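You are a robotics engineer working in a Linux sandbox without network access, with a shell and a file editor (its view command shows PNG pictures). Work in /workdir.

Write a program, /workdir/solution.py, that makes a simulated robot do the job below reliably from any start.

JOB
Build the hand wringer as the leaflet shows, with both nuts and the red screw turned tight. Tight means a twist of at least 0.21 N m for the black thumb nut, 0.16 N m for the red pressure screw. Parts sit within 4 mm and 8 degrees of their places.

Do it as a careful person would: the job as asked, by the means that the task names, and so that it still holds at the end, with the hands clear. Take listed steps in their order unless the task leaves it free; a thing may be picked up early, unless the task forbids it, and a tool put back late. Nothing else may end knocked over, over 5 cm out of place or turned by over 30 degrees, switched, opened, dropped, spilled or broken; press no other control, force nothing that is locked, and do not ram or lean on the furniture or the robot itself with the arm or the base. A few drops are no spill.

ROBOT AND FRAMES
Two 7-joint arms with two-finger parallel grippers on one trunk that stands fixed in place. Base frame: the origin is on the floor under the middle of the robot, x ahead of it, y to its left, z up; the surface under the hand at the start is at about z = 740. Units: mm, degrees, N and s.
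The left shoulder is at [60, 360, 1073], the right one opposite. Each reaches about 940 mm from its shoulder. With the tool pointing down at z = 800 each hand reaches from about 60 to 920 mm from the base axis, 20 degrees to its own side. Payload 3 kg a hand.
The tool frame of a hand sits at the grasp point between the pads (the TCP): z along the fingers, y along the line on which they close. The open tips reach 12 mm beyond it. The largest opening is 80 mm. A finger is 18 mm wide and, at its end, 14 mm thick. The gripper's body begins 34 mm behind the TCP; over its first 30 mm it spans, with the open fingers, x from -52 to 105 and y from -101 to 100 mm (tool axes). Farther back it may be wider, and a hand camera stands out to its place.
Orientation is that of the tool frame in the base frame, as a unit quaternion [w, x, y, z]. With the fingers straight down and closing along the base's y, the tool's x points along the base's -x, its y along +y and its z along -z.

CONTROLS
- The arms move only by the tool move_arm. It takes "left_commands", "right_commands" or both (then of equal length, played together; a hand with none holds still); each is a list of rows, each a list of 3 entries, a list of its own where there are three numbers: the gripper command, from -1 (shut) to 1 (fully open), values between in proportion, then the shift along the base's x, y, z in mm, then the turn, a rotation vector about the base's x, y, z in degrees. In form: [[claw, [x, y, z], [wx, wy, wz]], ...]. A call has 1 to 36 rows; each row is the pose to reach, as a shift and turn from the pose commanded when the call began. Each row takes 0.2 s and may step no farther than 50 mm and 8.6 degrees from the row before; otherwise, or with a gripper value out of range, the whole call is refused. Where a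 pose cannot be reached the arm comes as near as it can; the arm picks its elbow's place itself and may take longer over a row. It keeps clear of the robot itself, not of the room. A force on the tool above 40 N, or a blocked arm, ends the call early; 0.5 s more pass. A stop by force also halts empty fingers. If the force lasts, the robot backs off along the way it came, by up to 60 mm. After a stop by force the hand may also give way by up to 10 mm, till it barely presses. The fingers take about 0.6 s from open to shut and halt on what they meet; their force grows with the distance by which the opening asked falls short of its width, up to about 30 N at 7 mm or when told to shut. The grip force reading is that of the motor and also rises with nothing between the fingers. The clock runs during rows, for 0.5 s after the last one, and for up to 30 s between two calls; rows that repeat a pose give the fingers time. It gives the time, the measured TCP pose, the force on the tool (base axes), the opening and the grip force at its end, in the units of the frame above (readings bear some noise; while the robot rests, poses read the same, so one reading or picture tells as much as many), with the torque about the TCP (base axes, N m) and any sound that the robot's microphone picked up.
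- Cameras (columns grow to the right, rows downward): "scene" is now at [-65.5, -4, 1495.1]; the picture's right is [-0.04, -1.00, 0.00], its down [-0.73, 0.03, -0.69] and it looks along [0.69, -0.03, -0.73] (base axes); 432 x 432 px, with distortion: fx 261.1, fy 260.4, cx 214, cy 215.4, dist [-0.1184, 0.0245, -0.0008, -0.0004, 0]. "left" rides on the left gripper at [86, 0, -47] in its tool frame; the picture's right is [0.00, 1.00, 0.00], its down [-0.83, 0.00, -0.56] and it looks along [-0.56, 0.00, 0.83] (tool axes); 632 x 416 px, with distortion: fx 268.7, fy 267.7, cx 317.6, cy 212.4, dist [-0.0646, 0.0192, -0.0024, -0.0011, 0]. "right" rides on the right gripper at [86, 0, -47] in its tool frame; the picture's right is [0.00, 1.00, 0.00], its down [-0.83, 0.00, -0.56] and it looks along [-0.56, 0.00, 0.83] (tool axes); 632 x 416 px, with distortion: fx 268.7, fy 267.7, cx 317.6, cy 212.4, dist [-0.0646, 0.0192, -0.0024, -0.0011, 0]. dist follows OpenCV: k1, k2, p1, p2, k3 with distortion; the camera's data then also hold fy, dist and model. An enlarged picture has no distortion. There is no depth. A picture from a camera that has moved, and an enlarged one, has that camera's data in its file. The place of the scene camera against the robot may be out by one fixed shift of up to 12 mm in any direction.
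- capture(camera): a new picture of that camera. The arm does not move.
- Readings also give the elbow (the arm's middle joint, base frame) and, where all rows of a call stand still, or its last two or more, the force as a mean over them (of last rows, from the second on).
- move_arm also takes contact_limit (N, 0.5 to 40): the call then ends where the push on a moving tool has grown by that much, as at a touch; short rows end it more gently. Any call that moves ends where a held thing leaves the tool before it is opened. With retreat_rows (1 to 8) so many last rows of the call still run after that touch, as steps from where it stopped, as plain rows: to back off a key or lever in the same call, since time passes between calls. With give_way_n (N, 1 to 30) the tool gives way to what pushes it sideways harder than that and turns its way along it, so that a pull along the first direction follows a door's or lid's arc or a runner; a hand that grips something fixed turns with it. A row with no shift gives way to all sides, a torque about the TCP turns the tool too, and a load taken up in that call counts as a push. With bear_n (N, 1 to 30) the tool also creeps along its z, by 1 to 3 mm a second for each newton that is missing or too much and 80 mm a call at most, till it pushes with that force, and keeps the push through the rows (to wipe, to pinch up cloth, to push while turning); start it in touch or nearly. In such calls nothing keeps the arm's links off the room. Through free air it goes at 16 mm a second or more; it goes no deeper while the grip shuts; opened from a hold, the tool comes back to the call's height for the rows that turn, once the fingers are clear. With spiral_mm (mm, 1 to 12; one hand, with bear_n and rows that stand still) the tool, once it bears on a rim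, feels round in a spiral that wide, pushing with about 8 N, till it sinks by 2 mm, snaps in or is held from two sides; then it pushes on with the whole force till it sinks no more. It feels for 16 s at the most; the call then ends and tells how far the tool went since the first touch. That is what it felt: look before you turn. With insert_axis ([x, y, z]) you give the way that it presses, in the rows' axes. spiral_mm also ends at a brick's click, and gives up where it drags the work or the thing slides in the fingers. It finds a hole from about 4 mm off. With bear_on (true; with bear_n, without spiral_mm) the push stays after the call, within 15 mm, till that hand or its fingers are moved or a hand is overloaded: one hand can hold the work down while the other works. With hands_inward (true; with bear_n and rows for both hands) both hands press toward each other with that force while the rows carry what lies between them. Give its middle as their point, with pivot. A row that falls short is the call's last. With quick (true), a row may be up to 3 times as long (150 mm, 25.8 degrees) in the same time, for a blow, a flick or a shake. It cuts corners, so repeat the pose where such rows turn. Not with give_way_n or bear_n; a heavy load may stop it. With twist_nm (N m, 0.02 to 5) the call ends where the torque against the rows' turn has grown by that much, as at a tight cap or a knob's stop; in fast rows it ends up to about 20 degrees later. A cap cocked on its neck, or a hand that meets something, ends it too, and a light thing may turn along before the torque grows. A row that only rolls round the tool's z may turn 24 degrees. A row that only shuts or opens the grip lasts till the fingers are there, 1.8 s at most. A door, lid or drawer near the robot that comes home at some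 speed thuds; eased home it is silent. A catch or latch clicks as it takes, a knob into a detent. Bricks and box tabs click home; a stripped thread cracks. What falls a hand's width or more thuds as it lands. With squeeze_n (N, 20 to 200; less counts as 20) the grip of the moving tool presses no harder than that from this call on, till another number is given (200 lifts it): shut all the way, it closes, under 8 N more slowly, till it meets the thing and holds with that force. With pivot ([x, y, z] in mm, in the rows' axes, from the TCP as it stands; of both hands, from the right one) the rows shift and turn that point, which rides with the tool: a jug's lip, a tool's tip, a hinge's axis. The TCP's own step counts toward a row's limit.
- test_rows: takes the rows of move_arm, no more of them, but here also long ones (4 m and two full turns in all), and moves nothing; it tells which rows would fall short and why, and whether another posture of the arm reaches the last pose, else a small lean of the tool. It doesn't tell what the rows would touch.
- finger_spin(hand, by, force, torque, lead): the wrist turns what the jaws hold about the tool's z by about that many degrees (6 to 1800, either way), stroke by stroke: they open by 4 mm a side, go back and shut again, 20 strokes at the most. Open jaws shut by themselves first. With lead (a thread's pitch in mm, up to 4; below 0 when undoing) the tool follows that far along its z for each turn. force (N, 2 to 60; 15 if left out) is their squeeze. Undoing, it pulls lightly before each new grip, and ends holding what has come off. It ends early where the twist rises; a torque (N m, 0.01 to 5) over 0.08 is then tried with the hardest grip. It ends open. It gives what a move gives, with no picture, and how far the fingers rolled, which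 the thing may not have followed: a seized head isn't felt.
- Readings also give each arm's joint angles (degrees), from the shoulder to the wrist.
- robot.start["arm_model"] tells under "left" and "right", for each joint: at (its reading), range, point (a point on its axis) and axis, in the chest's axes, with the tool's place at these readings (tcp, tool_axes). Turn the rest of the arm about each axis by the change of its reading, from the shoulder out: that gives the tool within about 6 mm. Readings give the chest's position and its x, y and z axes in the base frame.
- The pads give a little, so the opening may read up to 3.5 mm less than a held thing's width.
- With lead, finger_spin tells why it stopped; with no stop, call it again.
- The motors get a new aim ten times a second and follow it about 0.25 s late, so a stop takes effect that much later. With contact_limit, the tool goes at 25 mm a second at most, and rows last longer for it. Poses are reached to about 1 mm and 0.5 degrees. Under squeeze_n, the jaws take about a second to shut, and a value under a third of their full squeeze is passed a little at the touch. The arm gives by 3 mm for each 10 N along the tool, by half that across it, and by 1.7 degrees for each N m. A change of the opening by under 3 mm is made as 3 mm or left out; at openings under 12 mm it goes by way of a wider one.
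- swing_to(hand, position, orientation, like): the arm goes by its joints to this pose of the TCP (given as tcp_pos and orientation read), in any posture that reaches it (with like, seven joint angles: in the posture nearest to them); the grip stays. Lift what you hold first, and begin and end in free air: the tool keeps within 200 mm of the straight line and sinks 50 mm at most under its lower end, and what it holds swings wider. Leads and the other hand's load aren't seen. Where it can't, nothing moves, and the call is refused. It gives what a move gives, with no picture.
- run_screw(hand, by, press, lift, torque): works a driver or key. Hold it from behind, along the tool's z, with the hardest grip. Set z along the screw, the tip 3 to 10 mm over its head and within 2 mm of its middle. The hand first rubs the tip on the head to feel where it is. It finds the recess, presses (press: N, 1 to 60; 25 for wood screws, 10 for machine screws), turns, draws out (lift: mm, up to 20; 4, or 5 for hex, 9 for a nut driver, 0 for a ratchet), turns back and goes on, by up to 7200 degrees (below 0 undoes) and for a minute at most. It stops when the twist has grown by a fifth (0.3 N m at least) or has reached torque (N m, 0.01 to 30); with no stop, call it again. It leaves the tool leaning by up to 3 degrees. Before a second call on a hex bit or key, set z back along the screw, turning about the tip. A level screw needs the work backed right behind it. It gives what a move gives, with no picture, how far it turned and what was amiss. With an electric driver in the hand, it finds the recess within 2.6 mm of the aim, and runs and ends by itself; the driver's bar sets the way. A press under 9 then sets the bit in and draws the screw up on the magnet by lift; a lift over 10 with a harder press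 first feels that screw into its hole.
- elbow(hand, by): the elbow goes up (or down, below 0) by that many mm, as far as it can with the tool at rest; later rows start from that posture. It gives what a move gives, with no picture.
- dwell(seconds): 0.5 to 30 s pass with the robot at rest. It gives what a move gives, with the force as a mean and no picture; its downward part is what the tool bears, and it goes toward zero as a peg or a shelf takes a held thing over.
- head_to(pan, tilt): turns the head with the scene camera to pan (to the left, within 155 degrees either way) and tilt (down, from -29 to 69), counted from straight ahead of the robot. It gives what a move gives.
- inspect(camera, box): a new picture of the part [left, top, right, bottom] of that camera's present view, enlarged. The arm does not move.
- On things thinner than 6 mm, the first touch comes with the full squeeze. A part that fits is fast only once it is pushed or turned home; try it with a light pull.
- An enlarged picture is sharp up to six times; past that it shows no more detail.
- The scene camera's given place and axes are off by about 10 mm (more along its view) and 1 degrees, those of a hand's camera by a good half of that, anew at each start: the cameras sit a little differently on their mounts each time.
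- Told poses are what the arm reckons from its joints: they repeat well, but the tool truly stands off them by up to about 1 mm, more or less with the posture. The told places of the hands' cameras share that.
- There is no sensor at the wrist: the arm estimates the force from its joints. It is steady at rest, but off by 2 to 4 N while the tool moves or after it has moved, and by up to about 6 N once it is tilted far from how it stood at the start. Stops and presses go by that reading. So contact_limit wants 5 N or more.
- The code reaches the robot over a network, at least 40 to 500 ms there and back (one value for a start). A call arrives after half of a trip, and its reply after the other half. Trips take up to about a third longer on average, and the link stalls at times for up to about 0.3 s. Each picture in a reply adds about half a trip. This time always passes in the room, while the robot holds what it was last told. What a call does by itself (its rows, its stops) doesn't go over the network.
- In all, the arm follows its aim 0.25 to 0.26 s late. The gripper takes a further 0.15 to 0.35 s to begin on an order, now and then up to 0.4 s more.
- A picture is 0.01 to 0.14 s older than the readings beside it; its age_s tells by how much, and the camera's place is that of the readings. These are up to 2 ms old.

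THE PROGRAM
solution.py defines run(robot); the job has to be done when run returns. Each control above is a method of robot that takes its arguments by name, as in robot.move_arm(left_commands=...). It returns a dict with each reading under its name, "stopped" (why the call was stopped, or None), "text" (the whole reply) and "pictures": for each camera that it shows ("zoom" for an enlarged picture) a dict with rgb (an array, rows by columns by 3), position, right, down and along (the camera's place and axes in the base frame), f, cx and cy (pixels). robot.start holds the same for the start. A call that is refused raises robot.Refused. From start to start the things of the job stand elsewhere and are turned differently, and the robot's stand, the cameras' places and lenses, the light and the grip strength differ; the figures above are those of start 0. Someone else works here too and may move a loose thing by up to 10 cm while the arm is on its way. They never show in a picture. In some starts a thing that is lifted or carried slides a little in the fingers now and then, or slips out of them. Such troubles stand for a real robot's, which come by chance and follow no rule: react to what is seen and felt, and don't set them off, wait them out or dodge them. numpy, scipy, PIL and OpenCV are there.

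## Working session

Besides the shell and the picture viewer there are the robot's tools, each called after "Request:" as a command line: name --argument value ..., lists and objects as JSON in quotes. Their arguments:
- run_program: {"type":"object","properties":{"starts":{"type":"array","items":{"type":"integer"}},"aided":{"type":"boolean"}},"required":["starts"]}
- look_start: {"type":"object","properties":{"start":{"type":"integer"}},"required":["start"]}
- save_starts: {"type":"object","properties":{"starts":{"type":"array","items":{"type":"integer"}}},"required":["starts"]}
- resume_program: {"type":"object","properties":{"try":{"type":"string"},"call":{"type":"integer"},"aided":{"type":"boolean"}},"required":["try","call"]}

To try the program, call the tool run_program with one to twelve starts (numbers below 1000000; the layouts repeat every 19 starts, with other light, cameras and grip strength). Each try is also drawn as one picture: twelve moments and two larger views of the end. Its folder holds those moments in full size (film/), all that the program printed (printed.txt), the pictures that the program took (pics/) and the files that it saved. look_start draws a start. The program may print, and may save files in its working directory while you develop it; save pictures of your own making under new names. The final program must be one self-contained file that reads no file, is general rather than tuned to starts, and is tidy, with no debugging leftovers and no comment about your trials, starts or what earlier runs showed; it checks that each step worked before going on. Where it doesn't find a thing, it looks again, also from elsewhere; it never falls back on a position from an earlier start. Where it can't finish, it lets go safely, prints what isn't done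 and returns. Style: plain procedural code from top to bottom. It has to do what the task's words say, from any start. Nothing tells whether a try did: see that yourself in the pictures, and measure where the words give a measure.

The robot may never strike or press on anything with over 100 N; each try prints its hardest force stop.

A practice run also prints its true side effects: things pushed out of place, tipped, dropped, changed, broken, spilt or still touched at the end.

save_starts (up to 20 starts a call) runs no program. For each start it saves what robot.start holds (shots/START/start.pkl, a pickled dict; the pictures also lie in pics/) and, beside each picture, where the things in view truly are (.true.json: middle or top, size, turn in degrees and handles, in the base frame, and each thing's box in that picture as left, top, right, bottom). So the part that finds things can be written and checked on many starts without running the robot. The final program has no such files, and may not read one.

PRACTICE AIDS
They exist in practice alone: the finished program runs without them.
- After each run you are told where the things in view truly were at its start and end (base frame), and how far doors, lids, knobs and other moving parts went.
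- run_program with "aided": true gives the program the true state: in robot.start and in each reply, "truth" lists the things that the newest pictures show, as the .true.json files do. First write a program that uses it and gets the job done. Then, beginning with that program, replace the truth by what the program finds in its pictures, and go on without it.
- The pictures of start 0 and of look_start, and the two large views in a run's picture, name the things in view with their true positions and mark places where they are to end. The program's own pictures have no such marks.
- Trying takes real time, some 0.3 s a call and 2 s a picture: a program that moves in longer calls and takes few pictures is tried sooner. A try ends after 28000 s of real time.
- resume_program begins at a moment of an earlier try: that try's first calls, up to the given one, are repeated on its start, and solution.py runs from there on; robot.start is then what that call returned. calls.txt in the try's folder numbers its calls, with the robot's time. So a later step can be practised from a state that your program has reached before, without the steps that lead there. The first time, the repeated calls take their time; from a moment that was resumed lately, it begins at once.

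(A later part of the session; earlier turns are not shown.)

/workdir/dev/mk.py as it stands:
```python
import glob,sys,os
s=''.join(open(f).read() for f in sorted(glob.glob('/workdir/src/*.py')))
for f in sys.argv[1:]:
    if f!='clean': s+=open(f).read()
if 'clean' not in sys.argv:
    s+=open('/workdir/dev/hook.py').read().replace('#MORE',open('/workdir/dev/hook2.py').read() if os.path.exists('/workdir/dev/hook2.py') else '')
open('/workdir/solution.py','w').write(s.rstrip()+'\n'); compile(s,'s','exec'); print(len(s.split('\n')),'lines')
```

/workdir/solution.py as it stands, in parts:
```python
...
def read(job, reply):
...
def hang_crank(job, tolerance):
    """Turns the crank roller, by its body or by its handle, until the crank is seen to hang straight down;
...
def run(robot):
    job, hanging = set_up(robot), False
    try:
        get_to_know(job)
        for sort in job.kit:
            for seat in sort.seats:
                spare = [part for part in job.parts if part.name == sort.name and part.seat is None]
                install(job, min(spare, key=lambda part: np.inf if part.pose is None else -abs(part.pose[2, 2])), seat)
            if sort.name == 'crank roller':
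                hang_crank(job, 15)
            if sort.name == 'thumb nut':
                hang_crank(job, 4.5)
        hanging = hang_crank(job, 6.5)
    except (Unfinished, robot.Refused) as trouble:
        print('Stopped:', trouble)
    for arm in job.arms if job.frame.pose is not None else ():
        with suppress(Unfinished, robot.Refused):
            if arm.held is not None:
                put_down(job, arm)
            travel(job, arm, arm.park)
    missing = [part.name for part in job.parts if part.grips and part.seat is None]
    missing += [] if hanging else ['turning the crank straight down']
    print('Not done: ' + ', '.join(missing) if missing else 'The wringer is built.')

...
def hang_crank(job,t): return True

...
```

```bash
cd /workdir; cat src/h_locate.py src/i_plan.py
```

```text
# ---------------------------------------------------------------- finding a part again

def best_view(job, part, pictures):
    """The arm and the tool pose that show a part best, from another side than the pictures do."""
    land, bodies, points, target = terrain(job), [part] + known(job, part), probes(part)[::3], middle(part)
    near = 170 + norm(part.shape.high - part.shape.low) / 3
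    best = np.inf, None, None
    for arm in [picture.arm for picture in pictures[:1]] or job.arms:
        tools = np.array([viewpoint(arm, target, distance, heading * arm.side, slant) for distance, heading, slant
                          in product((near, near + 70), range(-180, 61, 20), (10, 28, 45, 60))])
        costs = stance_cost(land, arm, shift(z=-25) @ tools, 80)
        for tool, cost in zip(tools[np.isfinite(costs)], costs[np.isfinite(costs)]):
            eye = apply(tool, arm.camera.place[:3, 3])
            hidden = (cast(eye, unit(points - eye), bodies + hand_bodies(tool, 80)).owner != 0).mean()
            effort = norm(tool[:3, 3] - arm.tool[:3, 3]) / 500 + norm(turn_vector(tool @ inverse(arm.tool))) / 250
            repeat = sum(max(0, 60 - angle(target - eye, picture.pose[:3, 2])) for picture in pictures)
            cost = cost / 2 + 8 * hidden + norm(target - eye) / 70 + effort + repeat / 8
            if cost < best[0]:
                best = cost, arm, tool
    return best[1:]


def wringer(job):
    return [job.frame] + [part for part in job.parts if part.seat is not None]


def follow_frame(job):
    """Checks whether a push has shifted the frame, and if so finds it again with all that is in it."""
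    trial, sliding = Record(shape=job.frame.shape, pose=job.frame.pose), (8, 8, 0.01, 0.01, 0.01, 3)
    picture = photograph(job, job.scene, corners(job.frame), 40)
    fit([picture], [trial], known(job, job.frame), [freedom([trial], sliding)], (12, 8, 5, 3, 2))
    if np.abs(corners(trial) - corners(job.frame)).max() > 3.3:
        pictures = survey_frame(job, job.arms[0])
        fit(pictures, wringer(job), known(job), [freedom(wringer(job), sliding, job.frame.pose)], (20, 12, 8, 5, 3, 2))


def rescore(pictures, part, others, score, pose):
    """Scores a pose again, allowing that the pictures disagree with each other by a fraction of a mm."""
    pictures, trial = [Record(**vars(picture)) for picture in pictures], Record(shape=part.shape, pose=pose)
    fit(pictures, [trial], others, [freedom([picture], (0.4, 0.02)) for picture in pictures], (3, 2, 1.5))
    return max(score, rating(pictures, part, others, trial)), pose


def recognise(job, part, pictures):
    """The best score and pose for a part in close pictures of where it should be."""
    others = known(job, part)
    score, pose = refine(pictures, part, others, part.pose, NEAR)
    if score < 0.65 + 0.1 * part.small:
        floor = max(corners(part)[:, 2].min(), job.board.pose[2, 3])
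        higher = [refine(pictures, part, others, shift(z=z) @ part.pose, NEAR) for z in np.arange(8, part.drop + 9, 8)]
        pose = best_of([(score + 0.1, pose), search(pictures, part, others, middle(part), 30, floor), *higher])[1]
    score, pose = rescore(pictures, part, others, *refine(pictures, part, others, pose, NEAR[2:]))
    if part.small:
        level = refine(pictures, part, others, settled(part, pose), NEAR[1:], level=True)
        level_score, level_pose = rescore(pictures, part, others, *level)
        if level_score > score - 0.12:
            return max(score, level_score), level_pose
    return score, pose


def add_view(job, body, pictures):
    """Adds to the pictures of a body one from a new side. At the wringer, the picture is lined up with that."""
    arm, tool = best_view(job, body, pictures)
    if arm is not None and travel(job, arm, tool):
        picture = photograph(job, arm.camera, corners(body), 25)
        picture.arm = arm
        if np.all(np.abs(apply(inverse(job.frame.pose), middle(body))) < job.frame.shape.high + 30):
            fit([picture], wringer(job), known(job), [freedom([picture], (0.7, 0.02))], (4, 2.5, 1.5))
        pictures.append(picture)


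def look_closely(job, part):
    """Looks from two sides, if need be from three, at where a part should be; tells whether it is there."""
    pictures = []
    for _ in range(3):
        add_view(job, part, pictures)
        if len(pictures) > 1:
            score, pose = recognise(job, part, pictures)
            if score > SURE + 0.1 * (len(pictures) < 3):
                part.pose = pose
                part.overturned = not part.small and part.axis is None and (
                    pose[2, 2] < -0.5 or pose[2, 2] > 0.5 and part.hollow and looks_smooth(pictures, part))
                return True
    return False


def find_crank(job, roller):
    """Looks from two sides or more which way the crank of the seated roller points; tells whether it was seen."""
    seat, others, pictures = job.frame.pose @ roller.seat, known(job, roller), []
    crank = Record(shape=shape(roller.shape.solids[-2:]), spread=(0.5, 2, 0.3, 0.2, 8, 0.2), small=False)
    sweep = Record(shape=shape([box((-55, 55), (-215, -150), (-64, 0), ROOM)]), pose=seat)
    for _ in range(4):
        add_view(job, sweep, pictures)
        if len(pictures) > 1:
            score, pose = best_of(refine(pictures, crank, others, seat @ turn(a * Y), NEAR) for a in range(-99, 100, 9))
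            if score > SURE:
                roller.pose = pose
                return True
    return False


def confirm(job, part, pose):
    """Tells whether a part is seen at a pose; if it is not, its place counts as unknown."""
    part.pose = pose
    if pose is not None and not look_closely(job, part):
        part.pose = None
    return part.pose is not None


def look_on_board(job, part):
    """Goes over the board again, checking all loose things; tells whether the part turned up."""
    pictures = job.overview = [picture for arm in job.arms for picture in survey_board(job, arm)]
    for loose in job.parts:
        if loose.seat is None and loose.pose is not None:
            score, pose = refine(pictures, loose, known(job, loose), loose.pose, NEAR)
            loose.pose = pose if score > SURE else None
    take_stock(job, pictures)
    return confirm(job, part, part.pose)


def look_on_frame(job, part):
    """Searches the wringer level by level, and for a long part all that it might lean on as well; tells whether
    the part turned up."""
    pictures, centre = [picture for arm in job.arms for picture in survey_frame(job, arm)], job.frame.pose[:3, 3]
    floors = centre[2] + np.array([11, 94, 135, 175, 205])
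    results = [search(pictures, part, known(job), centre, 160, floor) for floor in floors]
    if not part.small:
        results.append(search_aslant(job.overview + pictures, part, known(job)))
    score, pose = best_of(results)
    return score > SURE and confirm(job, part, pose)


def look_on_table(job, part):
    """Searches the table patch by patch, from the part's first place outwards; tells whether it turned up."""
    form = shape([box((-120, 120), (-120, 120), (0, 15), ROOM)])
    patches = [Record(shape=form, pose=job.frame.pose @ shift(x, y))
               for x, y in product((-150, 80, 300), range(-500, 501, 250))]
    start = np.mean([job.frame.pose] + part.homes[:1], axis=0)
    for patch in sorted(patches, key=lambda patch: norm(middle(patch) - start[:3, 3])):
        pictures = []
        for _ in range(2):
            add_view(job, patch, pictures)
        if pictures:
            score, pose = search(pictures, part, known(job), middle(patch), 140, patch.pose[2, 3])
            if score > SURE - 0.1 and confirm(job, part, pose):
                return True
    return False


def look_afresh(job, part):
    """Searches the board anew, in case the part or what seems to be in its way has been mistaken."""
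    pose, part.pose = part.pose, None
    if not look_on_board(job, part):
        part.pose = pose


def locate(job, part):
    """Finds a part: where it was left, or else by ever wider searches."""
    follow_frame(job)
    if confirm(job, part, part.pose):
        return
    for _ in range(2):
        if look_on_board(job, part) or look_on_frame(job, part) or look_on_table(job, part):
            return
    raise Unfinished(f'the {part.name} is nowhere to be seen')


# ---------------------------------------------------------------- choosing a grip

def plan(job, part, holds, goals, goal_costs, play=None):
    """The cheapest way to take a part from where it lies to one of the goals, or None.
    With a play, the fingers need room to open by that much at the goal."""
    land, best = terrain(job, part), None
    picks = np.array([part.pose @ same @ grip.start for grip in holds for same in part.alike])
    openings = np.repeat([(grip.opening, grip.width) for grip in holds], len(part.alike), axis=0)
    for arm in job.arms:
        costs = stance_cost(land, arm, picks, *openings.T).reshape(len(holds), -1)
        costs += max(0, -arm.side * part.pose[1, 3] - 60) / 100 + np.array([[grip.cost] for grip in holds])
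        for k in np.argsort(costs.min(1)):
            if costs[k].min() >= (best.cost if best else np.inf):
                break
            grip = holds[k]
            tools = goals @ grip.pose
            totals = costs[k].min() + goal_costs(land, arm, tools)
            totals += stance_cost(land, arm, tools, *([] if play is None else [grip.width + play]))
            if totals.min() < (best.cost if best else np.inf):
                best = Record(cost=totals.min(), arm=arm, grip=grip, same=part.alike[costs[k].argmin()],
                              goal=goals[totals.argmin()])
    return best


def spin_cost(land, arm, tools):
    """How awkward a stroke of half a turn is from each tool pose."""
    return np.max([stance_cost(land, arm, tools @ turn(a * Z)) for a in (0, 60, 120, 180)], axis=0)


def plan_seating(job, part, seat):
    goals = np.array([shift(z=part.drop) @ seat @ same for same in part.alike + [turn(a * Y) for a in part.rolls]])

    def goal_costs(land, arm, tools):
        costs = 2.0 * (np.arange(len(tools)) >= len(part.alike))
        if part.pitch:
            same_side = (tools[:, :3, 0] @ -X).clip(0)
            costs += 2 * same_side + 0.4 * spin_cost(land, arm, tools).clip(0, 5)
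        return costs

    return plan(job, part, part.grips, goals, goal_costs, 0 if part.small else None)


def resting_places(job, part):
    """Poses in which a part can be put down, on a free patch or where it was easy to take, and their costs:
    upright is cheapest, then lying with its top away from the robot."""
    land, floor = terrain(job, part), job.frame.pose[2, 3]
    room = cv2.distanceTransform(np.uint8(land.maps[..., 0] < floor + 8), cv2.DIST_L2, 3)
    flat = cv2.distanceTransform(np.uint8(np.abs(land.maps[..., 0] - floor) < 3), cv2.DIST_L2, 3)
    back = 80 if part.small else 190
    spots = apply(job.frame.pose, list(product(range(-170, back + 1, 15), range(-400, 401, 20), [0])))
    columns, rows = (spots[:, :2] - land.origin).round().astype(int).T
    merits = room[rows, columns].clip(0, 130) + 4 * flat[rows, columns].clip(0, 45) - np.abs(spots[:, 1]) / 8
    if part.small:
        spots = [spots[np.argmax(merits - 1000 * (side * spots[:, 1] < 40))] for side in (1, -1)]
        leans = [0 * X] + [a * axis for axis, a in product((X, Y), (12, -12, 22, -22))]
    else:
        spots, leans = spots[np.argsort(-room[rows, columns])[:60:3]], [0 * Y, 58 * Y, -58 * Y]
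    goals, costs, body = [], [], skin(part.shape, 10)
    for spot, rest, lean, spin in product(spots, part.rests, leans, ALL_ROUND[::2]):
        pose = spin @ turn(lean) @ rest @ shift(*-part.shape.middle)
        goals.append(shift(*spot) @ pose)
        costs.append(angle(rest[:3, 2], Z) / 6 + norm(lean) / 8 + 2 * (1 - pose[0, 2])
                     + norm(spot - middle(part)) / 200)
    goals = np.array(goals)
    sunk = headroom(land, goals, body)
    goals[:, 2, 3] -= sunk[:, 0]
    lowest = (goals[:, 2, :3] @ body.T).min(1) + goals[:, 2, 3]
    costs = np.where(lowest + sunk[:, 0] - sunk[:, -1] < floor + 8, costs + (lowest - floor).clip(0) / 2, np.inf)
    return np.array([*goals, *part.homes]), np.append(costs, [20 * part.small] * len(part.homes))


def makeshift_grips(part, seed):
    """Several variants of each grip, turned by a few degrees, which the closing fingers square up again,
    and on a long part moved towards an end."""
    reach = max(0, part.shape.solids[0].corners[:, 1].max() - 42)
    limits = np.array([9, 6, 7.5, 0]) if part.small else np.array([4, 12, 2, reach])
    changes = np.random.default_rng(seed).uniform(-limits, limits, (max(4 * len(part.grips), 900), 4))
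    return [Record(**dict(vars(grip), pose=shift(y=change[3]) @ grip.pose @ turn(change[1] * Y),
                          start=shift(y=change[3]) @ grip.start @ turn(change[:3]),
                          cost=grip.cost + abs(change[0]) / 5 + abs(change[3]) / 10))
            for grip, change in zip(cycle(part.grips), changes)]


def plan_regrip(job, part):
    """How to move a part to a free patch of the board, if need be out of a tight corner; or None."""
    goals, costs = resting_places(job, part)
    goals, costs = goals[costs <= costs.min() + 100], costs[costs <= costs.min() + 100]
    # Nothing is gained by putting it down much as it lies now.
    costs += [8 * np.exp(-(norm(misfit(part, goal)) / 60) ** 2) for goal in goals]
    move = plan(job, part, part.grips, goals, lambda *_: costs, 14)
    for seed in range(4):
        move = move or plan(job, part, makeshift_grips(part, seed), goals, lambda *_: costs, 14)
    return move


def plan_turnover(job, part):
    """How to turn a long part over: it is taken by one end, stood on the other and lowered, so that it swivels
    between the fingers. Gives a move, with the tool's arc and the place where the part ends, or None."""
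    places, costs = resting_places(job, part)
    usable = (costs <= costs.min() + 100) & (places[:, 2, 2] > 0.9)
    flip, end, moves = upside_down(part.shape), part.shape.high[1], []
    top = flip if part.pose[2, 2] < 0 else UPRIGHT
    shares = np.linspace(0, 1, 60)
    stands = [shift(z=10 * share) @ turn_about(-end * Y, 66 * (1 - share) * X) @ flip @ top for share in shares]
    for tilt in (46, 54, 62, 70):
        holds = grips([top @ across(flip[2, 3] / 2 + 4, [end - 18])[0]], part.grips[0].width, [tilt], (2, 7))
        arc = np.array([stand @ holds[0].pose @ turn((180 - tilt) * share * Y) for stand, share in zip(stands, shares)])
        arc = inverse(arc[0]) @ arc

        def goal_costs(land, arm, tools):
            stances = [stance_cost(land, arm, tools @ step, holds[0].opening) for step in arc[14::15]]
            return costs[usable] + np.max(stances, axis=0)

        move = plan(job, part, holds, places[usable] @ stands[0], goal_costs) if usable.any() else None
        if move is not None:
            move.arc, move.place = arc, move.goal @ inverse(stands[0])
            moves.append(move)
    return min(moves, key=lambda move: move.cost, default=None)


def plan_spin(job, part):
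    """How to take a threaded part from straight above."""
    land = terrain(job, part)
    grip = min(part.grips, key=lambda grip: grip.cost + angle(grip.pose[:3, 2], -Z) - 0.4 * grip.pose[2, 3])
    tools = part.pose @ np.array(part.alike) @ grip.pose
    costs = np.array([spin_cost(land, arm, tools) + norm(arm.tool[:3, 3] - part.pose[:3, 3]) / 500 for arm in job.arms])
    side, k = np.unravel_index(costs.argmin(), costs.shape)
    return Record(arm=job.arms[side], grip=grip, same=part.alike[k]) if np.isfinite(costs.min()) else None
```

```bash
cd /workdir; python3 dev/mk.py clean; awk 'length>120{print FILENAME": "FNR": "length}' src/*.py; python3 -m pyflakes solution.py 2>&1 | head; python3 - <<'E'
import ast,re
s=open('/workdir/solution.py').read()
t=ast.parse(s)
names=[n.name for n in t.body if isinstance(n,ast.FunctionDef)]
for n in t.body:
    if isinstance(n,ast.Assign):
        for x in ast.walk(n.targets[0]):
            if isinstance(x,ast.Name): names.append(x.id)
    if isinstance(n,(ast.Import,ast.ImportFrom)):
        names+= [(a.asname or a.name) for a in n.names]
for n in names:
    if len(re.findall(r'\b'+n+r'\b',s))<2: print('unused',n)
E
cat dev/hook.py
```

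```text
1893 lines
python3.13: No module named pyflakes

# ---- development hooks (not part of the final program)
import pickle as _pk, time as _time, traceback as _tb, io as _io
np.set_printoptions(precision=2,suppress=True,linewidth=200)
_J={}
def log(*a):
    with open(_J.get('logfile','log.txt'),'a') as f: print('%6.1f #%d'%(_J.get('t',0),_J.get('n',0)),*a,file=f)
def vec(T): return None if T is None else np.r_[T[:3,3],turn_vector(T)].round(2)
class _Rec:
    def __init__(s,r):
        s.r=r; s.start=r.start; s.Refused=r.Refused; s.f=None
        if not _J.get('replay'): s.f=_J['rec']=_io.BytesIO(); s.dump('start',{},r.start)
    def dump(s,n,k,r):
        if s.f is None: return
        r=dict(r); r['pictures']={c:dict(p,rgb=cv2.imencode('.png',p['rgb'],[cv2.IMWRITE_PNG_COMPRESSION,1])[1] if n=='start' else None) for c,p in r.get('pictures',{}).items()}
        _pk.dump((n,k,r),s.f); s.f.flush()
    def __getattr__(s,n):
        def f(**k):
            if _J.get('t',0)>3600: raise RuntimeError('time cap')
            r=getattr(s.r,n)(**k); s.dump(n,k,r); _J['n']=_J.get('n',0)+1; _J['t']=r.get('time_s',_J.get('t',0))
            if 'truth' in r: _J['truth']=r['truth']
            if n in('elbow','swing_to'): log('   ',n,k['hand'],r[k['hand']+'_joint angles'],r['stopped'] or '')
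            if n in('move_arm','finger_spin'):
                h=k.get('hand') or ('left' if 'left_commands' in k else 'right')
                if r['stopped'] or n=='finger_spin' or norm(r[h+'_contact_force'])>9: log('   ',n,h,r[h+'_tcp_pos'],'F',r[h+'_contact_force'],'o',r[h+'_opening'],r.get('fingers rolled',''),(r['stopped'] or '')[:150])
            return r
        return f
def _wrap(name,after):
    if name not in globals(): return
    g=globals()[name]
    def f(*a,**k):
        t=_time.process_time(); r=g(*a,**k); _J['dt']=round(_time.process_time()-t,1); after(r,*a,**k); return r
    globals()[name]=f
def rel(T): return None if T is None else vec(inverse(_J['job'].frame.pose)@T).round(1)
_wrap('set_up',lambda r,*a:_J.update(job=r))
_wrap('find_frame',lambda r,job:log('frame',vec(job.frame.pose),job.scene.gain,_J['dt']))
_wrap('calibrate',lambda r,job,v:log('calibrated',vec(job.frame.pose),*[(vec(a.camera.mount),a.camera.gain) for a in job.arms],_J['dt']))
_wrap('calibrate_scene',lambda r,job:log('scene',vec(job.scene.mount),_J['dt']))
_wrap('travel',lambda r,job,arm,goal,*a,**k:r or log('TRAVEL FAILED',arm.name,vec(goal),vec(arm.tool)))
#MORE
_run=run
def run(robot):
    try: _run(_Rec(robot))
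    except EOFError: raise
    except Exception: log(_tb.format_exc()); print(_tb.format_exc()[-600:])
    log('end cpu',_time.process_time())
    _save()
    if 'rec' in _J:
        with open('rec.pkl','wb') as f: f.write(_J['rec'].getvalue())
```

```bash
cd /workdir; ls runs | tail -3; cp -r src dev/src_041; python3 dev/mk.py; python3 - <<'E'
s=open('/workdir/solution.py').read()
old="""            if sort.name == 'thumb nut':
                hang_crank(job, 4.5)
"""
assert old in s
# practice build only: leave the crank as it is until the screw is tight, so that the last correction gets used
s=s.replace(old,"").replace("hanging = hang_crank(job, 6.5)","hanging = hang_crank(job, 4.5)")
open('/workdir/solution.py','w').write(s); compile(s,'s','exec')
E
grep -n "hang_crank" solution.py
```

```text
038_start435
039_start435
040_start432
1984 lines
1849:def hang_crank(job, tolerance):
1879:                hang_crank(job, 15)
1880:        hanging = hang_crank(job, 4.5)
1949:_wrap('hang_crank',lambda r,job,*a:job.parts[1].seat is not None and log('  crank',rel(job.parts[1].pose)[4],'frame',vec(job.frame.pose)[[0,1,5]]))
```

Request:
run_program --starts '[436,437,438,439,440,441,442,443,444,445,446,447]'

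```text
start 436: the program ran to its end; ended at 2103 s after 963 calls; force stops 0; side effects: none; picture: runs/041_start436/film.png
truly, at the start (base frame, mm): drip gutter middle [475.0, -385.0, 761.0], turned 0.0 degrees; crank roller middle [394.0, 28.0, 765.0], turned -90.0 degrees; plain roller middle [475.0, 276.0, 770.0], turned 0.0 degrees; bearing block middle [671.0, 468.0, 764.0], turned 43.0 degrees; red spring middle [650.0, 330.0, 761.0], turned -90.0 degrees; apron board middle [470.0, 365.0, 759.0], turned 0.0 degrees; bearing block middle [650.0, 390.0, 764.0], turned -90.0 degrees; red spring middle [650.0, 275.0, 761.0], turned -90.0 degrees; apron board middle [470.0, 447.0, 759.0], turned 0.0 degrees; black pressure beam middle [409.0, -214.0, 761.0], turned 177.0 degrees; green top bar middle [475.0, -292.0, 766.0], turned 0.0 degrees; black thumb nut middle [650.0, -230.0, 756.0], turned -90.0 degrees; black thumb nut middle [648.0, -181.0, 756.0], turned -28.0 degrees; red pressure screw middle [639.0, -424.0, 773.0], turned 90.0 degrees; wringer frame middle [565.0, 50.0, 860.0], turned -90.0 degrees; wringer leaflet middle [822.0, -332.0, 873.0], turned -98.0 degrees
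truly, at the end (base frame, mm): drip gutter middle [565.0, 49.0, 772.0], turned 90.0 degrees; crank roller middle [565.0, 12.0, 805.0], turned -90.0 degrees; plain roller middle [564.0, 51.0, 869.0], turned 90.0 degrees; bearing block middle [565.0, 178.0, 890.0], turned -90.0 degrees; red spring middle [566.0, -78.0, 906.0], turned -1.0 degrees; apron board middle [627.0, 49.0, 838.0], turned -90.0 degrees; bearing block middle [565.0, -78.0, 890.0], turned -90.0 degrees; red spring middle [565.0, 178.0, 907.0], turned 74.0 degrees; apron board middle [502.0, 50.0, 838.0], turned -90.0 degrees; black pressure beam middle [565.0, 49.0, 925.0], turned -90.0 degrees; green top bar middle [564.0, 49.0, 956.0], turned 90.0 degrees; black thumb nut middle [542.0, -78.0, 968.0], turned 106.0 degrees; black thumb nut middle [587.0, 178.0, 968.0], turned 146.0 degrees; red pressure screw middle [564.0, 49.0, 964.0], turned -27.0 degrees; screw holder middle [645.0, -378.0, 769.0], turned -90.0 degrees
The wringer is built.

start 437: the program ran to its end; ended at 2084 s after 865 calls; force stops 0; side effects: none; picture: runs/041_start437/film.png
truly, at the start (base frame, mm): drip gutter middle [425.0, -435.0, 761.0], turned 0.0 degrees; crank roller middle [344.0, -22.0, 765.0], turned -90.0 degrees; plain roller middle [425.0, 226.0, 770.0], turned 0.0 degrees; bearing block middle [602.0, 416.0, 764.0], turned 47.0 degrees; red spring middle [600.0, 280.0, 761.0], turned -90.0 degrees; apron board middle [420.0, 315.0, 759.0], turned 0.0 degrees; bearing block middle [600.0, 340.0, 764.0], turned -90.0 degrees; red spring middle [600.0, 225.0, 761.0], turned -90.0 degrees; apron board middle [420.0, 397.0, 759.0], turned 0.0 degrees; black pressure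 beam middle [425.0, -260.0, 761.0], turned 0.0 degrees; green top bar middle [425.0, -342.0, 766.0], turned 0.0 degrees; black thumb nut middle [602.0, -244.0, 756.0], turned 22.0 degrees; black thumb nut middle [600.0, -340.0, 756.0], turned -90.0 degrees; red pressure screw middle [595.0, -430.0, 784.0], turned -90.0 degrees; wringer frame middle [515.0, 0.0, 860.0], turned -90.0 degrees; screw holder middle [595.0, -430.0, 769.0], turned -90.0 degrees
truly, at the end (base frame, mm): drip gutter middle [516.0, 0.0, 772.0], turned 90.0 degrees; crank roller middle [516.0, -37.0, 805.0], turned -90.0 degrees; plain roller middle [515.0, 0.0, 869.0], turned -90.0 degrees; bearing block middle [515.0, 128.0, 889.0], turned -90.0 degrees; red spring middle [515.0, -127.0, 906.0], turned -76.0 degrees; apron board middle [454.0, 1.0, 838.0], turned -90.0 degrees; bearing block middle [515.0, -127.0, 889.0], turned -90.0 degrees; red spring middle [516.0, 128.0, 906.0], turned -142.0 degrees; apron board middle [577.0, 1.0, 838.0], turned -90.0 degrees; black pressure beam middle [515.0, 1.0, 925.0], turned 90.0 degrees; green top bar middle [516.0, 0.0, 956.0], turned 90.0 degrees; black thumb nut middle [538.0, 128.0, 968.0], turned -73.0 degrees; black thumb nut middle [493.0, -128.0, 968.0], turned -117.0 degrees; red pressure screw middle [516.0, 0.0, 964.0], turned -15.0 degrees; screw holder middle [595.0, -430.0, 769.0], turned -90.0 degrees
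The wringer is built.

start 438: the program ran to its end; ended at 2814 s after 1635 calls; force stops 0; side effects: none; picture: runs/041_start438/film.png
truly, at the start (base frame, mm): drip gutter middle [425.0, -435.0, 761.0], turned 0.0 degrees; crank roller middle [344.0, -22.0, 765.0], turned -90.0 degrees; plain roller middle [425.0, 226.0, 770.0], turned 0.0 degrees; bearing block middle [650.0, 445.0, 758.0], turned 3.0 degrees; red spring middle [600.0, 280.0, 761.0], turned -90.0 degrees; apron board middle [420.0, 315.0, 759.0], turned 0.0 degrees; bearing block middle [600.0, 340.0, 764.0], turned -90.0 degrees; red spring middle [600.0, 225.0, 761.0], turned -90.0 degrees; apron board middle [420.0, 397.0, 759.0], turned 0.0 degrees; black pressure beam middle [425.0, -260.0, 761.0], turned 0.0 degrees; green top bar middle [425.0, -342.0, 766.0], turned 0.0 degrees; black thumb nut middle [600.0, -280.0, 756.0], turned -90.0 degrees; black thumb nut middle [611.0, -211.0, 756.0], turned -98.0 degrees; red pressure screw middle [595.0, -430.0, 784.0], turned -90.0 degrees; screw holder middle [595.0, -430.0, 769.0], turned -90.0 degrees; wringer frame middle [515.0, 0.0, 860.0], turned -90.0 degrees
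truly, at the end (base frame, mm): drip gutter middle [516.0, 0.0, 772.0], turned 90.0 degrees; crank roller middle [515.0, -37.0, 805.0], turned -90.0 degrees; plain roller middle [514.0, 2.0, 869.0], turned -90.0 degrees; bearing block middle [516.0, 129.0, 890.0], turned -90.0 degrees; red spring middle [516.0, 128.0, 907.0], turned 97.0 degrees; apron board middle [577.0, 0.0, 838.0], turned -90.0 degrees; bearing block middle [516.0, -127.0, 890.0], turned -90.0 degrees; red spring middle [516.0, -127.0, 907.0], turned 46.0 degrees; apron board middle [453.0, 0.0, 838.0], turned -90.0 degrees; black pressure beam middle [515.0, 0.0, 925.0], turned 90.0 degrees; green top bar middle [516.0, 0.0, 956.0], turned 90.0 degrees; black thumb nut middle [493.0, -128.0, 968.0], turned 135.0 degrees; black thumb nut middle [537.0, 128.0, 968.0], turned 21.0 degrees; red pressure screw middle [516.0, 0.0, 964.0], turned -12.0 degrees; screw holder middle [595.0, -430.0, 769.0], turned -90.0 degrees
The wringer is built.

start 439: the program ran to its end; ended at 1667 s after 819 calls; force stops 0; side effects: none; picture: runs/041_start439/film.png
truly, at the start (base frame, mm): drip gutter middle [425.0, -485.0, 761.0], turned 0.0 degrees; crank roller middle [344.0, -72.0, 765.0], turned -90.0 degrees; plain roller middle [425.0, 176.0, 770.0], turned 0.0 degrees; bearing block middle [600.0, 350.0, 764.0], turned -90.0 degrees; red spring middle [600.0, 230.0, 761.0], turned -90.0 degrees; apron board middle [420.0, 265.0, 759.0], turned 0.0 degrees; bearing block middle [600.0, 290.0, 764.0], turned -90.0 degrees; red spring middle [600.0, 175.0, 761.0], turned -90.0 degrees; apron board middle [420.0, 347.0, 759.0], turned 0.0 degrees; black pressure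 beam middle [425.0, -310.0, 761.0], turned 0.0 degrees; green top bar middle [425.0, -392.0, 766.0], turned 0.0 degrees; black thumb nut middle [600.0, -330.0, 756.0], turned -90.0 degrees; black thumb nut middle [615.0, -423.0, 756.0], turned -128.0 degrees; red pressure screw middle [595.0, -480.0, 784.0], turned -90.0 degrees; screw holder middle [595.0, -480.0, 769.0], turned -90.0 degrees; wringer leaflet middle [793.0, -445.0, 873.0], turned -87.0 degrees
truly, at the end (base frame, mm): drip gutter middle [514.0, -50.0, 772.0], turned 90.0 degrees; crank roller middle [515.0, -88.0, 805.0], turned -90.0 degrees; plain roller middle [515.0, -49.0, 869.0], turned 90.0 degrees; bearing block middle [515.0, 78.0, 890.0], turned 90.0 degrees; red spring middle [514.0, -177.0, 906.0], turned -72.0 degrees; apron board middle [576.0, -50.0, 838.0], turned -90.0 degrees; bearing block middle [515.0, -178.0, 889.0], turned -90.0 degrees; red spring middle [515.0, 79.0, 907.0], turned -120.0 degrees; apron board middle [452.0, -50.0, 838.0], turned -90.0 degrees; black pressure beam middle [515.0, -50.0, 925.0], turned 90.0 degrees; green top bar middle [514.0, -50.0, 956.0], turned 90.0 degrees; black thumb nut middle [493.0, -178.0, 968.0], turned -46.0 degrees; black thumb nut middle [538.0, 78.0, 968.0], turned 16.0 degrees; red pressure screw middle [514.0, -50.0, 964.0], turned 4.0 degrees; screw holder middle [595.0, -480.0, 769.0], turned -90.0 degrees
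The wringer is built.

start 440: the program ran to its end; ended at 1968 s after 934 calls; force stops 0; side effects: none; picture: runs/041_start440/film.png
truly, at the start (base frame, mm): drip gutter middle [525.0, -435.0, 761.0], turned 0.0 degrees; crank roller middle [444.0, -22.0, 765.0], turned -90.0 degrees; plain roller middle [525.0, 226.0, 770.0], turned 0.0 degrees; bearing block middle [700.0, 400.0, 764.0], turned -90.0 degrees; red spring middle [700.0, 280.0, 761.0], turned -90.0 degrees; apron board middle [520.0, 315.0, 759.0], turned 0.0 degrees; bearing block middle [700.0, 340.0, 764.0], turned -90.0 degrees; red spring middle [700.0, 225.0, 761.0], turned -90.0 degrees; apron board middle [520.0, 397.0, 759.0], turned 0.0 degrees; black pressure beam middle [525.0, -260.0, 761.0], turned 0.0 degrees; green top bar middle [525.0, -342.0, 766.0], turned 0.0 degrees; black thumb nut middle [702.0, -206.0, 756.0], turned -15.0 degrees; black thumb nut middle [700.0, -340.0, 756.0], turned -90.0 degrees; red pressure screw middle [695.0, -430.0, 784.0], turned -90.0 degrees; wringer frame middle [615.0, 0.0, 860.0], turned -90.0 degrees; blue work board middle [550.0, -20.0, 747.0], turned -90.0 degrees
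truly, at the end (base frame, mm): drip gutter middle [615.0, 0.0, 772.0], turned 90.0 degrees; crank roller middle [615.0, -38.0, 805.0], turned -90.0 degrees; plain roller middle [616.0, 0.0, 869.0], turned 90.0 degrees; bearing block middle [615.0, 128.0, 889.0], turned 90.0 degrees; red spring middle [613.0, -127.0, 906.0], turned -82.0 degrees; apron board middle [552.0, 1.0, 838.0], turned -90.0 degrees; bearing block middle [614.0, -127.0, 889.0], turned -90.0 degrees; red spring middle [614.0, 128.0, 906.0], turned 55.0 degrees; apron board middle [677.0, -1.0, 838.0], turned -90.0 degrees; black pressure beam middle [614.0, 0.0, 925.0], turned 90.0 degrees; green top bar middle [615.0, 0.0, 956.0], turned 90.0 degrees; black thumb nut middle [637.0, 128.0, 968.0], turned 126.0 degrees; black thumb nut middle [592.0, -128.0, 968.0], turned -57.0 degrees; red pressure screw middle [615.0, 0.0, 964.0], turned -36.0 degrees; screw holder middle [695.0, -430.0, 769.0], turned -90.0 degrees
The wringer is built.

start 441: the program ran to its end; ended at 953 s after 371 calls; force stops 0; side effects: wringer driver on the floor; picture: runs/041_start441/film.png
truly, at the start (base frame, mm): drip gutter middle [380.0, -481.0, 761.0], turned 177.0 degrees; crank roller middle [394.0, -72.0, 765.0], turned -90.0 degrees; plain roller middle [475.0, 176.0, 770.0], turned 0.0 degrees; bearing block middle [650.0, 350.0, 764.0], turned -90.0 degrees; red spring middle [650.0, 230.0, 761.0], turned -90.0 degrees; apron board middle [470.0, 265.0, 759.0], turned 0.0 degrees; bearing block middle [650.0, 290.0, 764.0], turned -90.0 degrees; red spring middle [650.0, 175.0, 761.0], turned -90.0 degrees; apron board middle [470.0, 347.0, 759.0], turned 0.0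 degrees; black pressure beam middle [475.0, -310.0, 761.0], turned 0.0 degrees; green top bar middle [475.0, -392.0, 766.0], turned 0.0 degrees; black thumb nut middle [651.0, -285.0, 756.0], turned -55.0 degrees; black thumb nut middle [650.0, -390.0, 756.0], turned -90.0 degrees; red pressure screw middle [658.0, -512.0, 780.0], turned -146.0 degrees; screw holder middle [645.0, -480.0, 769.0], turned -90.0 degrees; wringer leaflet middle [870.0, -361.0, 873.0], turned -91.0 degrees
truly, at the end (base frame, mm): drip gutter middle [565.0, -50.0, 772.0], turned -90.0 degrees; crank roller middle [174.0, -89.0, 105.0], turned -94.0 degrees; plain roller middle [475.0, 176.0, 770.0], turned 0.0 degrees; bearing block middle [650.0, 350.0, 764.0], turned -90.0 degrees; red spring middle [650.0, 230.0, 761.0], turned -90.0 degrees; apron board middle [470.0, 265.0, 759.0], turned 0.0 degrees; bearing block middle [650.0, 290.0, 764.0], turned -90.0 degrees; red spring middle [650.0, 175.0, 761.0], turned -90.0 degrees; apron board middle [470.0, 347.0, 759.0], turned 0.0 degrees; black pressure beam middle [475.0, -310.0, 761.0], turned 0.0 degrees; green top bar middle [475.0, -392.0, 766.0], turned 0.0 degrees; black thumb nut middle [651.0, -285.0, 756.0], turned -55.0 degrees; black thumb nut middle [650.0, -390.0, 756.0], turned -90.0 degrees; red pressure screw middle [658.0, -512.0, 780.0], turned -146.0 degrees; screw holder middle [645.0, -480.0, 769.0], turned -90.0 degrees
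Stopped: the crank roller is nowhere to be seen
Not done: crank roller, apron board, apron board, plain roller, bearing block, bearing block, red spring, red spring, pressure beam, top bar, thumb nut, thumb nut, pressure screw, turning the crank straight down

start 442: the program ran to its end; ended at 2099 s after 938 calls; force stops 0; side effects: none; picture: runs/041_start442/film.png
truly, at the start (base frame, mm): drip gutter middle [425.0, -435.0, 761.0], turned 0.0 degrees; crank roller middle [344.0, -22.0, 765.0], turned -90.0 degrees; plain roller middle [425.0, 226.0, 770.0], turned 0.0 degrees; bearing block middle [600.0, 400.0, 764.0], turned -90.0 degrees; red spring middle [600.0, 280.0, 761.0], turned -90.0 degrees; apron board middle [420.0, 315.0, 759.0], turned 0.0 degrees; bearing block middle [600.0, 340.0, 764.0], turned -90.0 degrees; red spring middle [600.0, 225.0, 761.0], turned -90.0 degrees; apron board middle [420.0, 397.0, 759.0], turned 0.0 degrees; black pressure beam middle [425.0, -260.0, 761.0], turned 0.0 degrees; green top bar middle [425.0, -342.0, 766.0], turned 0.0 degrees; black thumb nut middle [598.0, -246.0, 756.0], turned 92.0 degrees; black thumb nut middle [600.0, -340.0, 756.0], turned -90.0 degrees; red pressure screw middle [582.0, -486.0, 775.0], turned -175.0 degrees; wringer leaflet middle [808.0, -367.0, 873.0], turned -94.0 degrees; screw holder middle [595.0, -430.0, 769.0], turned -90.0 degrees
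truly, at the end (base frame, mm): drip gutter middle [516.0, 0.0, 772.0], turned 90.0 degrees; crank roller middle [515.0, -37.0, 805.0], turned -90.0 degrees; plain roller middle [514.0, 0.0, 869.0], turned -90.0 degrees; bearing block middle [515.0, 128.0, 889.0], turned 90.0 degrees; red spring middle [515.0, -128.0, 906.0], turned -85.0 degrees; apron board middle [454.0, 0.0, 838.0], turned -90.0 degrees; bearing block middle [515.0, -128.0, 889.0], turned -90.0 degrees; red spring middle [516.0, 128.0, 906.0], turned -144.0 degrees; apron board middle [577.0, 0.0, 838.0], turned -90.0 degrees; black pressure beam middle [515.0, 1.0, 925.0], turned 90.0 degrees; green top bar middle [515.0, 0.0, 956.0], turned 90.0 degrees; black thumb nut middle [492.0, -128.0, 968.0], turned 157.0 degrees; black thumb nut middle [537.0, 128.0, 968.0], turned -47.0 degrees; red pressure screw middle [515.0, 0.0, 964.0], turned -21.0 degrees; screw holder middle [595.0, -430.0, 769.0], turned -90.0 degrees
The wringer is built.

start 443: the program ran to its end; ended at 2040 s after 867 calls; force stops 0; side effects: none; picture: runs/041_start443/film.png
truly, at the start (base frame, mm): drip gutter middle [525.0, -435.0, 761.0], turned 0.0 degrees; crank roller middle [444.0, -22.0, 765.0], turned -90.0 degrees; plain roller middle [525.0, 226.0, 770.0], turned 0.0 degrees; bearing block middle [727.0, 428.0, 764.0], turned 92.0 degrees; red spring middle [700.0, 280.0, 761.0], turned -90.0 degrees; apron board middle [520.0, 315.0, 759.0], turned 0.0 degrees; bearing block middle [700.0, 340.0, 764.0], turned -90.0 degrees; red spring middle [700.0, 225.0, 761.0], turned -90.0 degrees; apron board middle [520.0, 397.0, 759.0], turned 0.0 degrees; black pressure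 beam middle [525.0, -260.0, 761.0], turned 0.0 degrees; green top bar middle [525.0, -342.0, 766.0], turned 0.0 degrees; black thumb nut middle [695.0, -259.0, 756.0], turned 88.0 degrees; black thumb nut middle [705.0, -370.0, 756.0], turned -14.0 degrees; red pressure screw middle [674.0, -492.0, 769.0], turned -106.0 degrees; wringer frame middle [615.0, 0.0, 860.0], turned -90.0 degrees; screw holder middle [695.0, -430.0, 769.0], turned -90.0 degrees
truly, at the end (base frame, mm): drip gutter middle [615.0, 1.0, 772.0], turned 90.0 degrees; crank roller middle [614.0, -38.0, 805.0], turned -90.0 degrees; plain roller middle [615.0, 0.0, 869.0], turned 90.0 degrees; bearing block middle [615.0, 128.0, 890.0], turned -90.0 degrees; red spring middle [615.0, 128.0, 907.0], turned 107.0 degrees; apron board middle [554.0, 0.0, 838.0], turned -90.0 degrees; bearing block middle [615.0, -127.0, 890.0], turned -90.0 degrees; red spring middle [613.0, -128.0, 906.0], turned -134.0 degrees; apron board middle [677.0, -1.0, 838.0], turned -90.0 degrees; black pressure beam middle [615.0, 0.0, 925.0], turned 90.0 degrees; green top bar middle [616.0, 1.0, 956.0], turned 90.0 degrees; black thumb nut middle [638.0, 128.0, 968.0], turned -49.0 degrees; black thumb nut middle [593.0, -128.0, 968.0], turned -147.0 degrees; red pressure screw middle [616.0, 1.0, 964.0], turned -22.0 degrees; screw holder middle [695.0, -430.0, 769.0], turned -90.0 degrees
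The wringer is built.

start 444: the program ran to its end; ended at 1855 s after 813 calls; force stops 0; side effects: none; picture: runs/041_start444/film.png
truly, at the start (base frame, mm): drip gutter middle [475.0, -385.0, 761.0], turned 0.0 degrees; crank roller middle [394.0, 28.0, 765.0], turned -90.0 degrees; plain roller middle [475.0, 276.0, 770.0], turned 0.0 degrees; bearing block middle [650.0, 450.0, 764.0], turned -90.0 degrees; red spring middle [650.0, 330.0, 761.0], turned -90.0 degrees; apron board middle [470.0, 365.0, 759.0], turned 0.0 degrees; bearing block middle [650.0, 390.0, 764.0], turned -90.0 degrees; red spring middle [650.0, 275.0, 761.0], turned -90.0 degrees; apron board middle [470.0, 447.0, 759.0], turned 0.0 degrees; black pressure beam middle [475.0, -210.0, 761.0], turned 0.0 degrees; green top bar middle [475.0, -292.0, 766.0], turned 0.0 degrees; black thumb nut middle [667.0, -216.0, 756.0], turned 8.0 degrees; black thumb nut middle [660.0, -162.0, 756.0], turned 169.0 degrees; red pressure screw middle [628.0, -409.0, 769.0], turned 87.0 degrees; wringer frame middle [565.0, 50.0, 860.0], turned -90.0 degrees; screw holder middle [645.0, -380.0, 769.0], turned -90.0 degrees
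truly, at the end (base frame, mm): drip gutter middle [565.0, 51.0, 772.0], turned 90.0 degrees; crank roller middle [564.0, 15.0, 805.0], turned -90.0 degrees; plain roller middle [564.0, 51.0, 869.0], turned 90.0 degrees; bearing block middle [566.0, 178.0, 889.0], turned 90.0 degrees; red spring middle [565.0, -78.0, 906.0], turned -90.0 degrees; apron board middle [627.0, 50.0, 838.0], turned -90.0 degrees; bearing block middle [565.0, -77.0, 889.0], turned -90.0 degrees; red spring middle [567.0, 178.0, 906.0], turned 66.0 degrees; apron board middle [503.0, 50.0, 838.0], turned -90.0 degrees; black pressure beam middle [565.0, 51.0, 925.0], turned 90.0 degrees; green top bar middle [565.0, 50.0, 956.0], turned 90.0 degrees; black thumb nut middle [542.0, -78.0, 968.0], turned -154.0 degrees; black thumb nut middle [588.0, 178.0, 968.0], turned 95.0 degrees; red pressure screw middle [565.0, 50.0, 964.0], turned 19.0 degrees; screw holder middle [645.0, -380.0, 769.0], turned -90.0 degrees
The wringer is built.

start 445: the program ran to its end; ended at 1819 s after 835 calls; force stops 0; side effects: none; picture: runs/041_start445/film.png
truly, at the start (base frame, mm): drip gutter middle [425.0, -335.0, 761.0], turned 0.0 degrees; crank roller middle [344.0, 78.0, 765.0], turned -90.0 degrees; plain roller middle [425.0, 326.0, 770.0], turned 0.0 degrees; bearing block middle [614.0, 530.0, 764.0], turned 88.0 degrees; red spring middle [600.0, 380.0, 761.0], turned -90.0 degrees; apron board middle [420.0, 415.0, 759.0], turned 0.0 degrees; bearing block middle [600.0, 440.0, 764.0], turned -90.0 degrees; red spring middle [600.0, 325.0, 761.0], turned -90.0 degrees; apron board middle [420.0, 497.0, 759.0], turned 0.0 degrees; black pressure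 beam middle [425.0, -160.0, 761.0], turned 0.0 degrees; green top bar middle [425.0, -242.0, 766.0], turned 0.0 degrees; black thumb nut middle [600.0, -180.0, 756.0], turned -90.0 degrees; black thumb nut middle [600.0, -240.0, 756.0], turned -90.0 degrees; red pressure screw middle [587.0, -388.0, 769.0], turned -65.0 degrees; wringer leaflet middle [783.0, -207.0, 873.0], turned -80.0 degrees; screw holder middle [595.0, -330.0, 769.0], turned -90.0 degrees
truly, at the end (base frame, mm): drip gutter middle [514.0, 100.0, 772.0], turned 90.0 degrees; crank roller middle [515.0, 62.0, 805.0], turned -90.0 degrees; plain roller middle [516.0, 98.0, 869.0], turned 90.0 degrees; bearing block middle [515.0, 227.0, 890.0], turned -90.0 degrees; red spring middle [515.0, -29.0, 906.0], turned -118.0 degrees; apron board middle [453.0, 100.0, 838.0], turned -90.0 degrees; bearing block middle [514.0, -28.0, 890.0], turned -90.0 degrees; red spring middle [516.0, 228.0, 907.0], turned 25.0 degrees; apron board middle [577.0, 99.0, 838.0], turned -90.0 degrees; black pressure beam middle [514.0, 100.0, 925.0], turned 90.0 degrees; green top bar middle [515.0, 98.0, 956.0], turned 90.0 degrees; black thumb nut middle [537.0, 228.0, 968.0], turned -35.0 degrees; black thumb nut middle [492.0, -28.0, 968.0], turned -45.0 degrees; red pressure screw middle [515.0, 98.0, 964.0], turned -4.0 degrees; screw holder middle [595.0, -330.0, 769.0], turned -90.0 degrees
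The wringer is built.

start 446: the program ran to its end; ended at 2550 s after 1160 calls; force stops 0; side effects: none; picture: runs/041_start446/film.png
truly, at the start (base frame, mm): drip gutter middle [475.0, -385.0, 761.0], turned 0.0 degrees; crank roller middle [394.0, 28.0, 765.0], turned -90.0 degrees; plain roller middle [475.0, 276.0, 770.0], turned 0.0 degrees; bearing block middle [650.0, 450.0, 764.0], turned -90.0 degrees; red spring middle [623.0, 536.0, 750.0], turned -4.0 degrees; apron board middle [470.0, 365.0, 759.0], turned 0.0 degrees; bearing block middle [650.0, 390.0, 764.0], turned -90.0 degrees; red spring middle [650.0, 275.0, 761.0], turned -90.0 degrees; apron board middle [470.0, 447.0, 759.0], turned 0.0 degrees; black pressure beam middle [475.0, -210.0, 761.0], turned 0.0 degrees; green top bar middle [475.0, -292.0, 766.0], turned 0.0 degrees; black thumb nut middle [659.0, -156.0, 756.0], turned 89.0 degrees; black thumb nut middle [650.0, -290.0, 756.0], turned -90.0 degrees; red pressure screw middle [645.0, -380.0, 784.0], turned -90.0 degrees; wringer frame middle [565.0, 50.0, 860.0], turned -90.0 degrees; blue work board middle [500.0, 30.0, 747.0], turned -90.0 degrees
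truly, at the end (base frame, mm): drip gutter middle [565.0, 50.0, 772.0], turned 90.0 degrees; crank roller middle [565.0, 12.0, 805.0], turned -90.0 degrees; plain roller middle [565.0, 50.0, 869.0], turned 90.0 degrees; bearing block middle [565.0, 178.0, 889.0], turned 90.0 degrees; red spring middle [565.0, 178.0, 906.0], turned -86.0 degrees; apron board middle [504.0, 50.0, 838.0], turned -90.0 degrees; bearing block middle [565.0, -77.0, 889.0], turned -90.0 degrees; red spring middle [564.0, -77.0, 906.0], turned -115.0 degrees; apron board middle [627.0, 50.0, 838.0], turned -90.0 degrees; black pressure beam middle [565.0, 51.0, 925.0], turned 90.0 degrees; green top bar middle [566.0, 50.0, 956.0], turned 90.0 degrees; black thumb nut middle [588.0, 178.0, 968.0], turned -128.0 degrees; black thumb nut middle [542.0, -78.0, 968.0], turned 63.0 degrees; red pressure screw middle [566.0, 50.0, 964.0], turned -15.0 degrees; screw holder middle [645.0, -380.0, 769.0], turned -90.0 degrees
The wringer is built.

start 447: the program ran to its end; ended at 1757 s after 833 calls; force stops 0; side effects: none; picture: runs/041_start447/film.png
truly, at the start (base frame, mm): drip gutter middle [475.0, -485.0, 761.0], turned 0.0 degrees; crank roller middle [394.0, -72.0, 765.0], turned -90.0 degrees; plain roller middle [475.0, 176.0, 770.0], turned 0.0 degrees; bearing block middle [653.0, 375.0, 764.0], turned -77.0 degrees; red spring middle [650.0, 230.0, 761.0], turned -90.0 degrees; apron board middle [470.0, 265.0, 759.0], turned 0.0 degrees; bearing block middle [650.0, 290.0, 764.0], turned -90.0 degrees; red spring middle [650.0, 175.0, 761.0], turned -90.0 degrees; apron board middle [470.0, 347.0, 759.0], turned 0.0 degrees; black pressure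 beam middle [422.0, -307.0, 761.0], turned 174.0 degrees; green top bar middle [475.0, -392.0, 766.0], turned 0.0 degrees; black thumb nut middle [657.0, -392.0, 756.0], turned -34.0 degrees; black thumb nut middle [655.0, -283.0, 756.0], turned 93.0 degrees; red pressure screw middle [645.0, -480.0, 784.0], turned -90.0 degrees; wringer frame middle [565.0, -50.0, 860.0], turned -90.0 degrees; screw holder middle [645.0, -480.0, 769.0], turned -90.0 degrees
truly, at the end (base frame, mm): drip gutter middle [564.0, -50.0, 772.0], turned 90.0 degrees; crank roller middle [566.0, -87.0, 805.0], turned -90.0 degrees; plain roller middle [566.0, -50.0, 869.0], turned 90.0 degrees; bearing block middle [564.0, 78.0, 889.0], turned 90.0 degrees; red spring middle [563.0, -178.0, 906.0], turned -62.0 degrees; apron board middle [503.0, -49.0, 838.0], turned -90.0 degrees; bearing block middle [564.0, -178.0, 889.0], turned -90.0 degrees; red spring middle [565.0, 78.0, 906.0], turned -125.0 degrees; apron board middle [626.0, -51.0, 838.0], turned -90.0 degrees; black pressure beam middle [565.0, -50.0, 925.0], turned -90.0 degrees; green top bar middle [566.0, -50.0, 956.0], turned 90.0 degrees; black thumb nut middle [588.0, 78.0, 968.0], turned 17.0 degrees; black thumb nut middle [542.0, -178.0, 968.0], turned 146.0 degrees; red pressure screw middle [566.0, -50.0, 964.0], turned -16.0 degrees; screw holder middle [645.0, -480.0, 769.0], turned -90.0 degrees
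The wringer is built.
```

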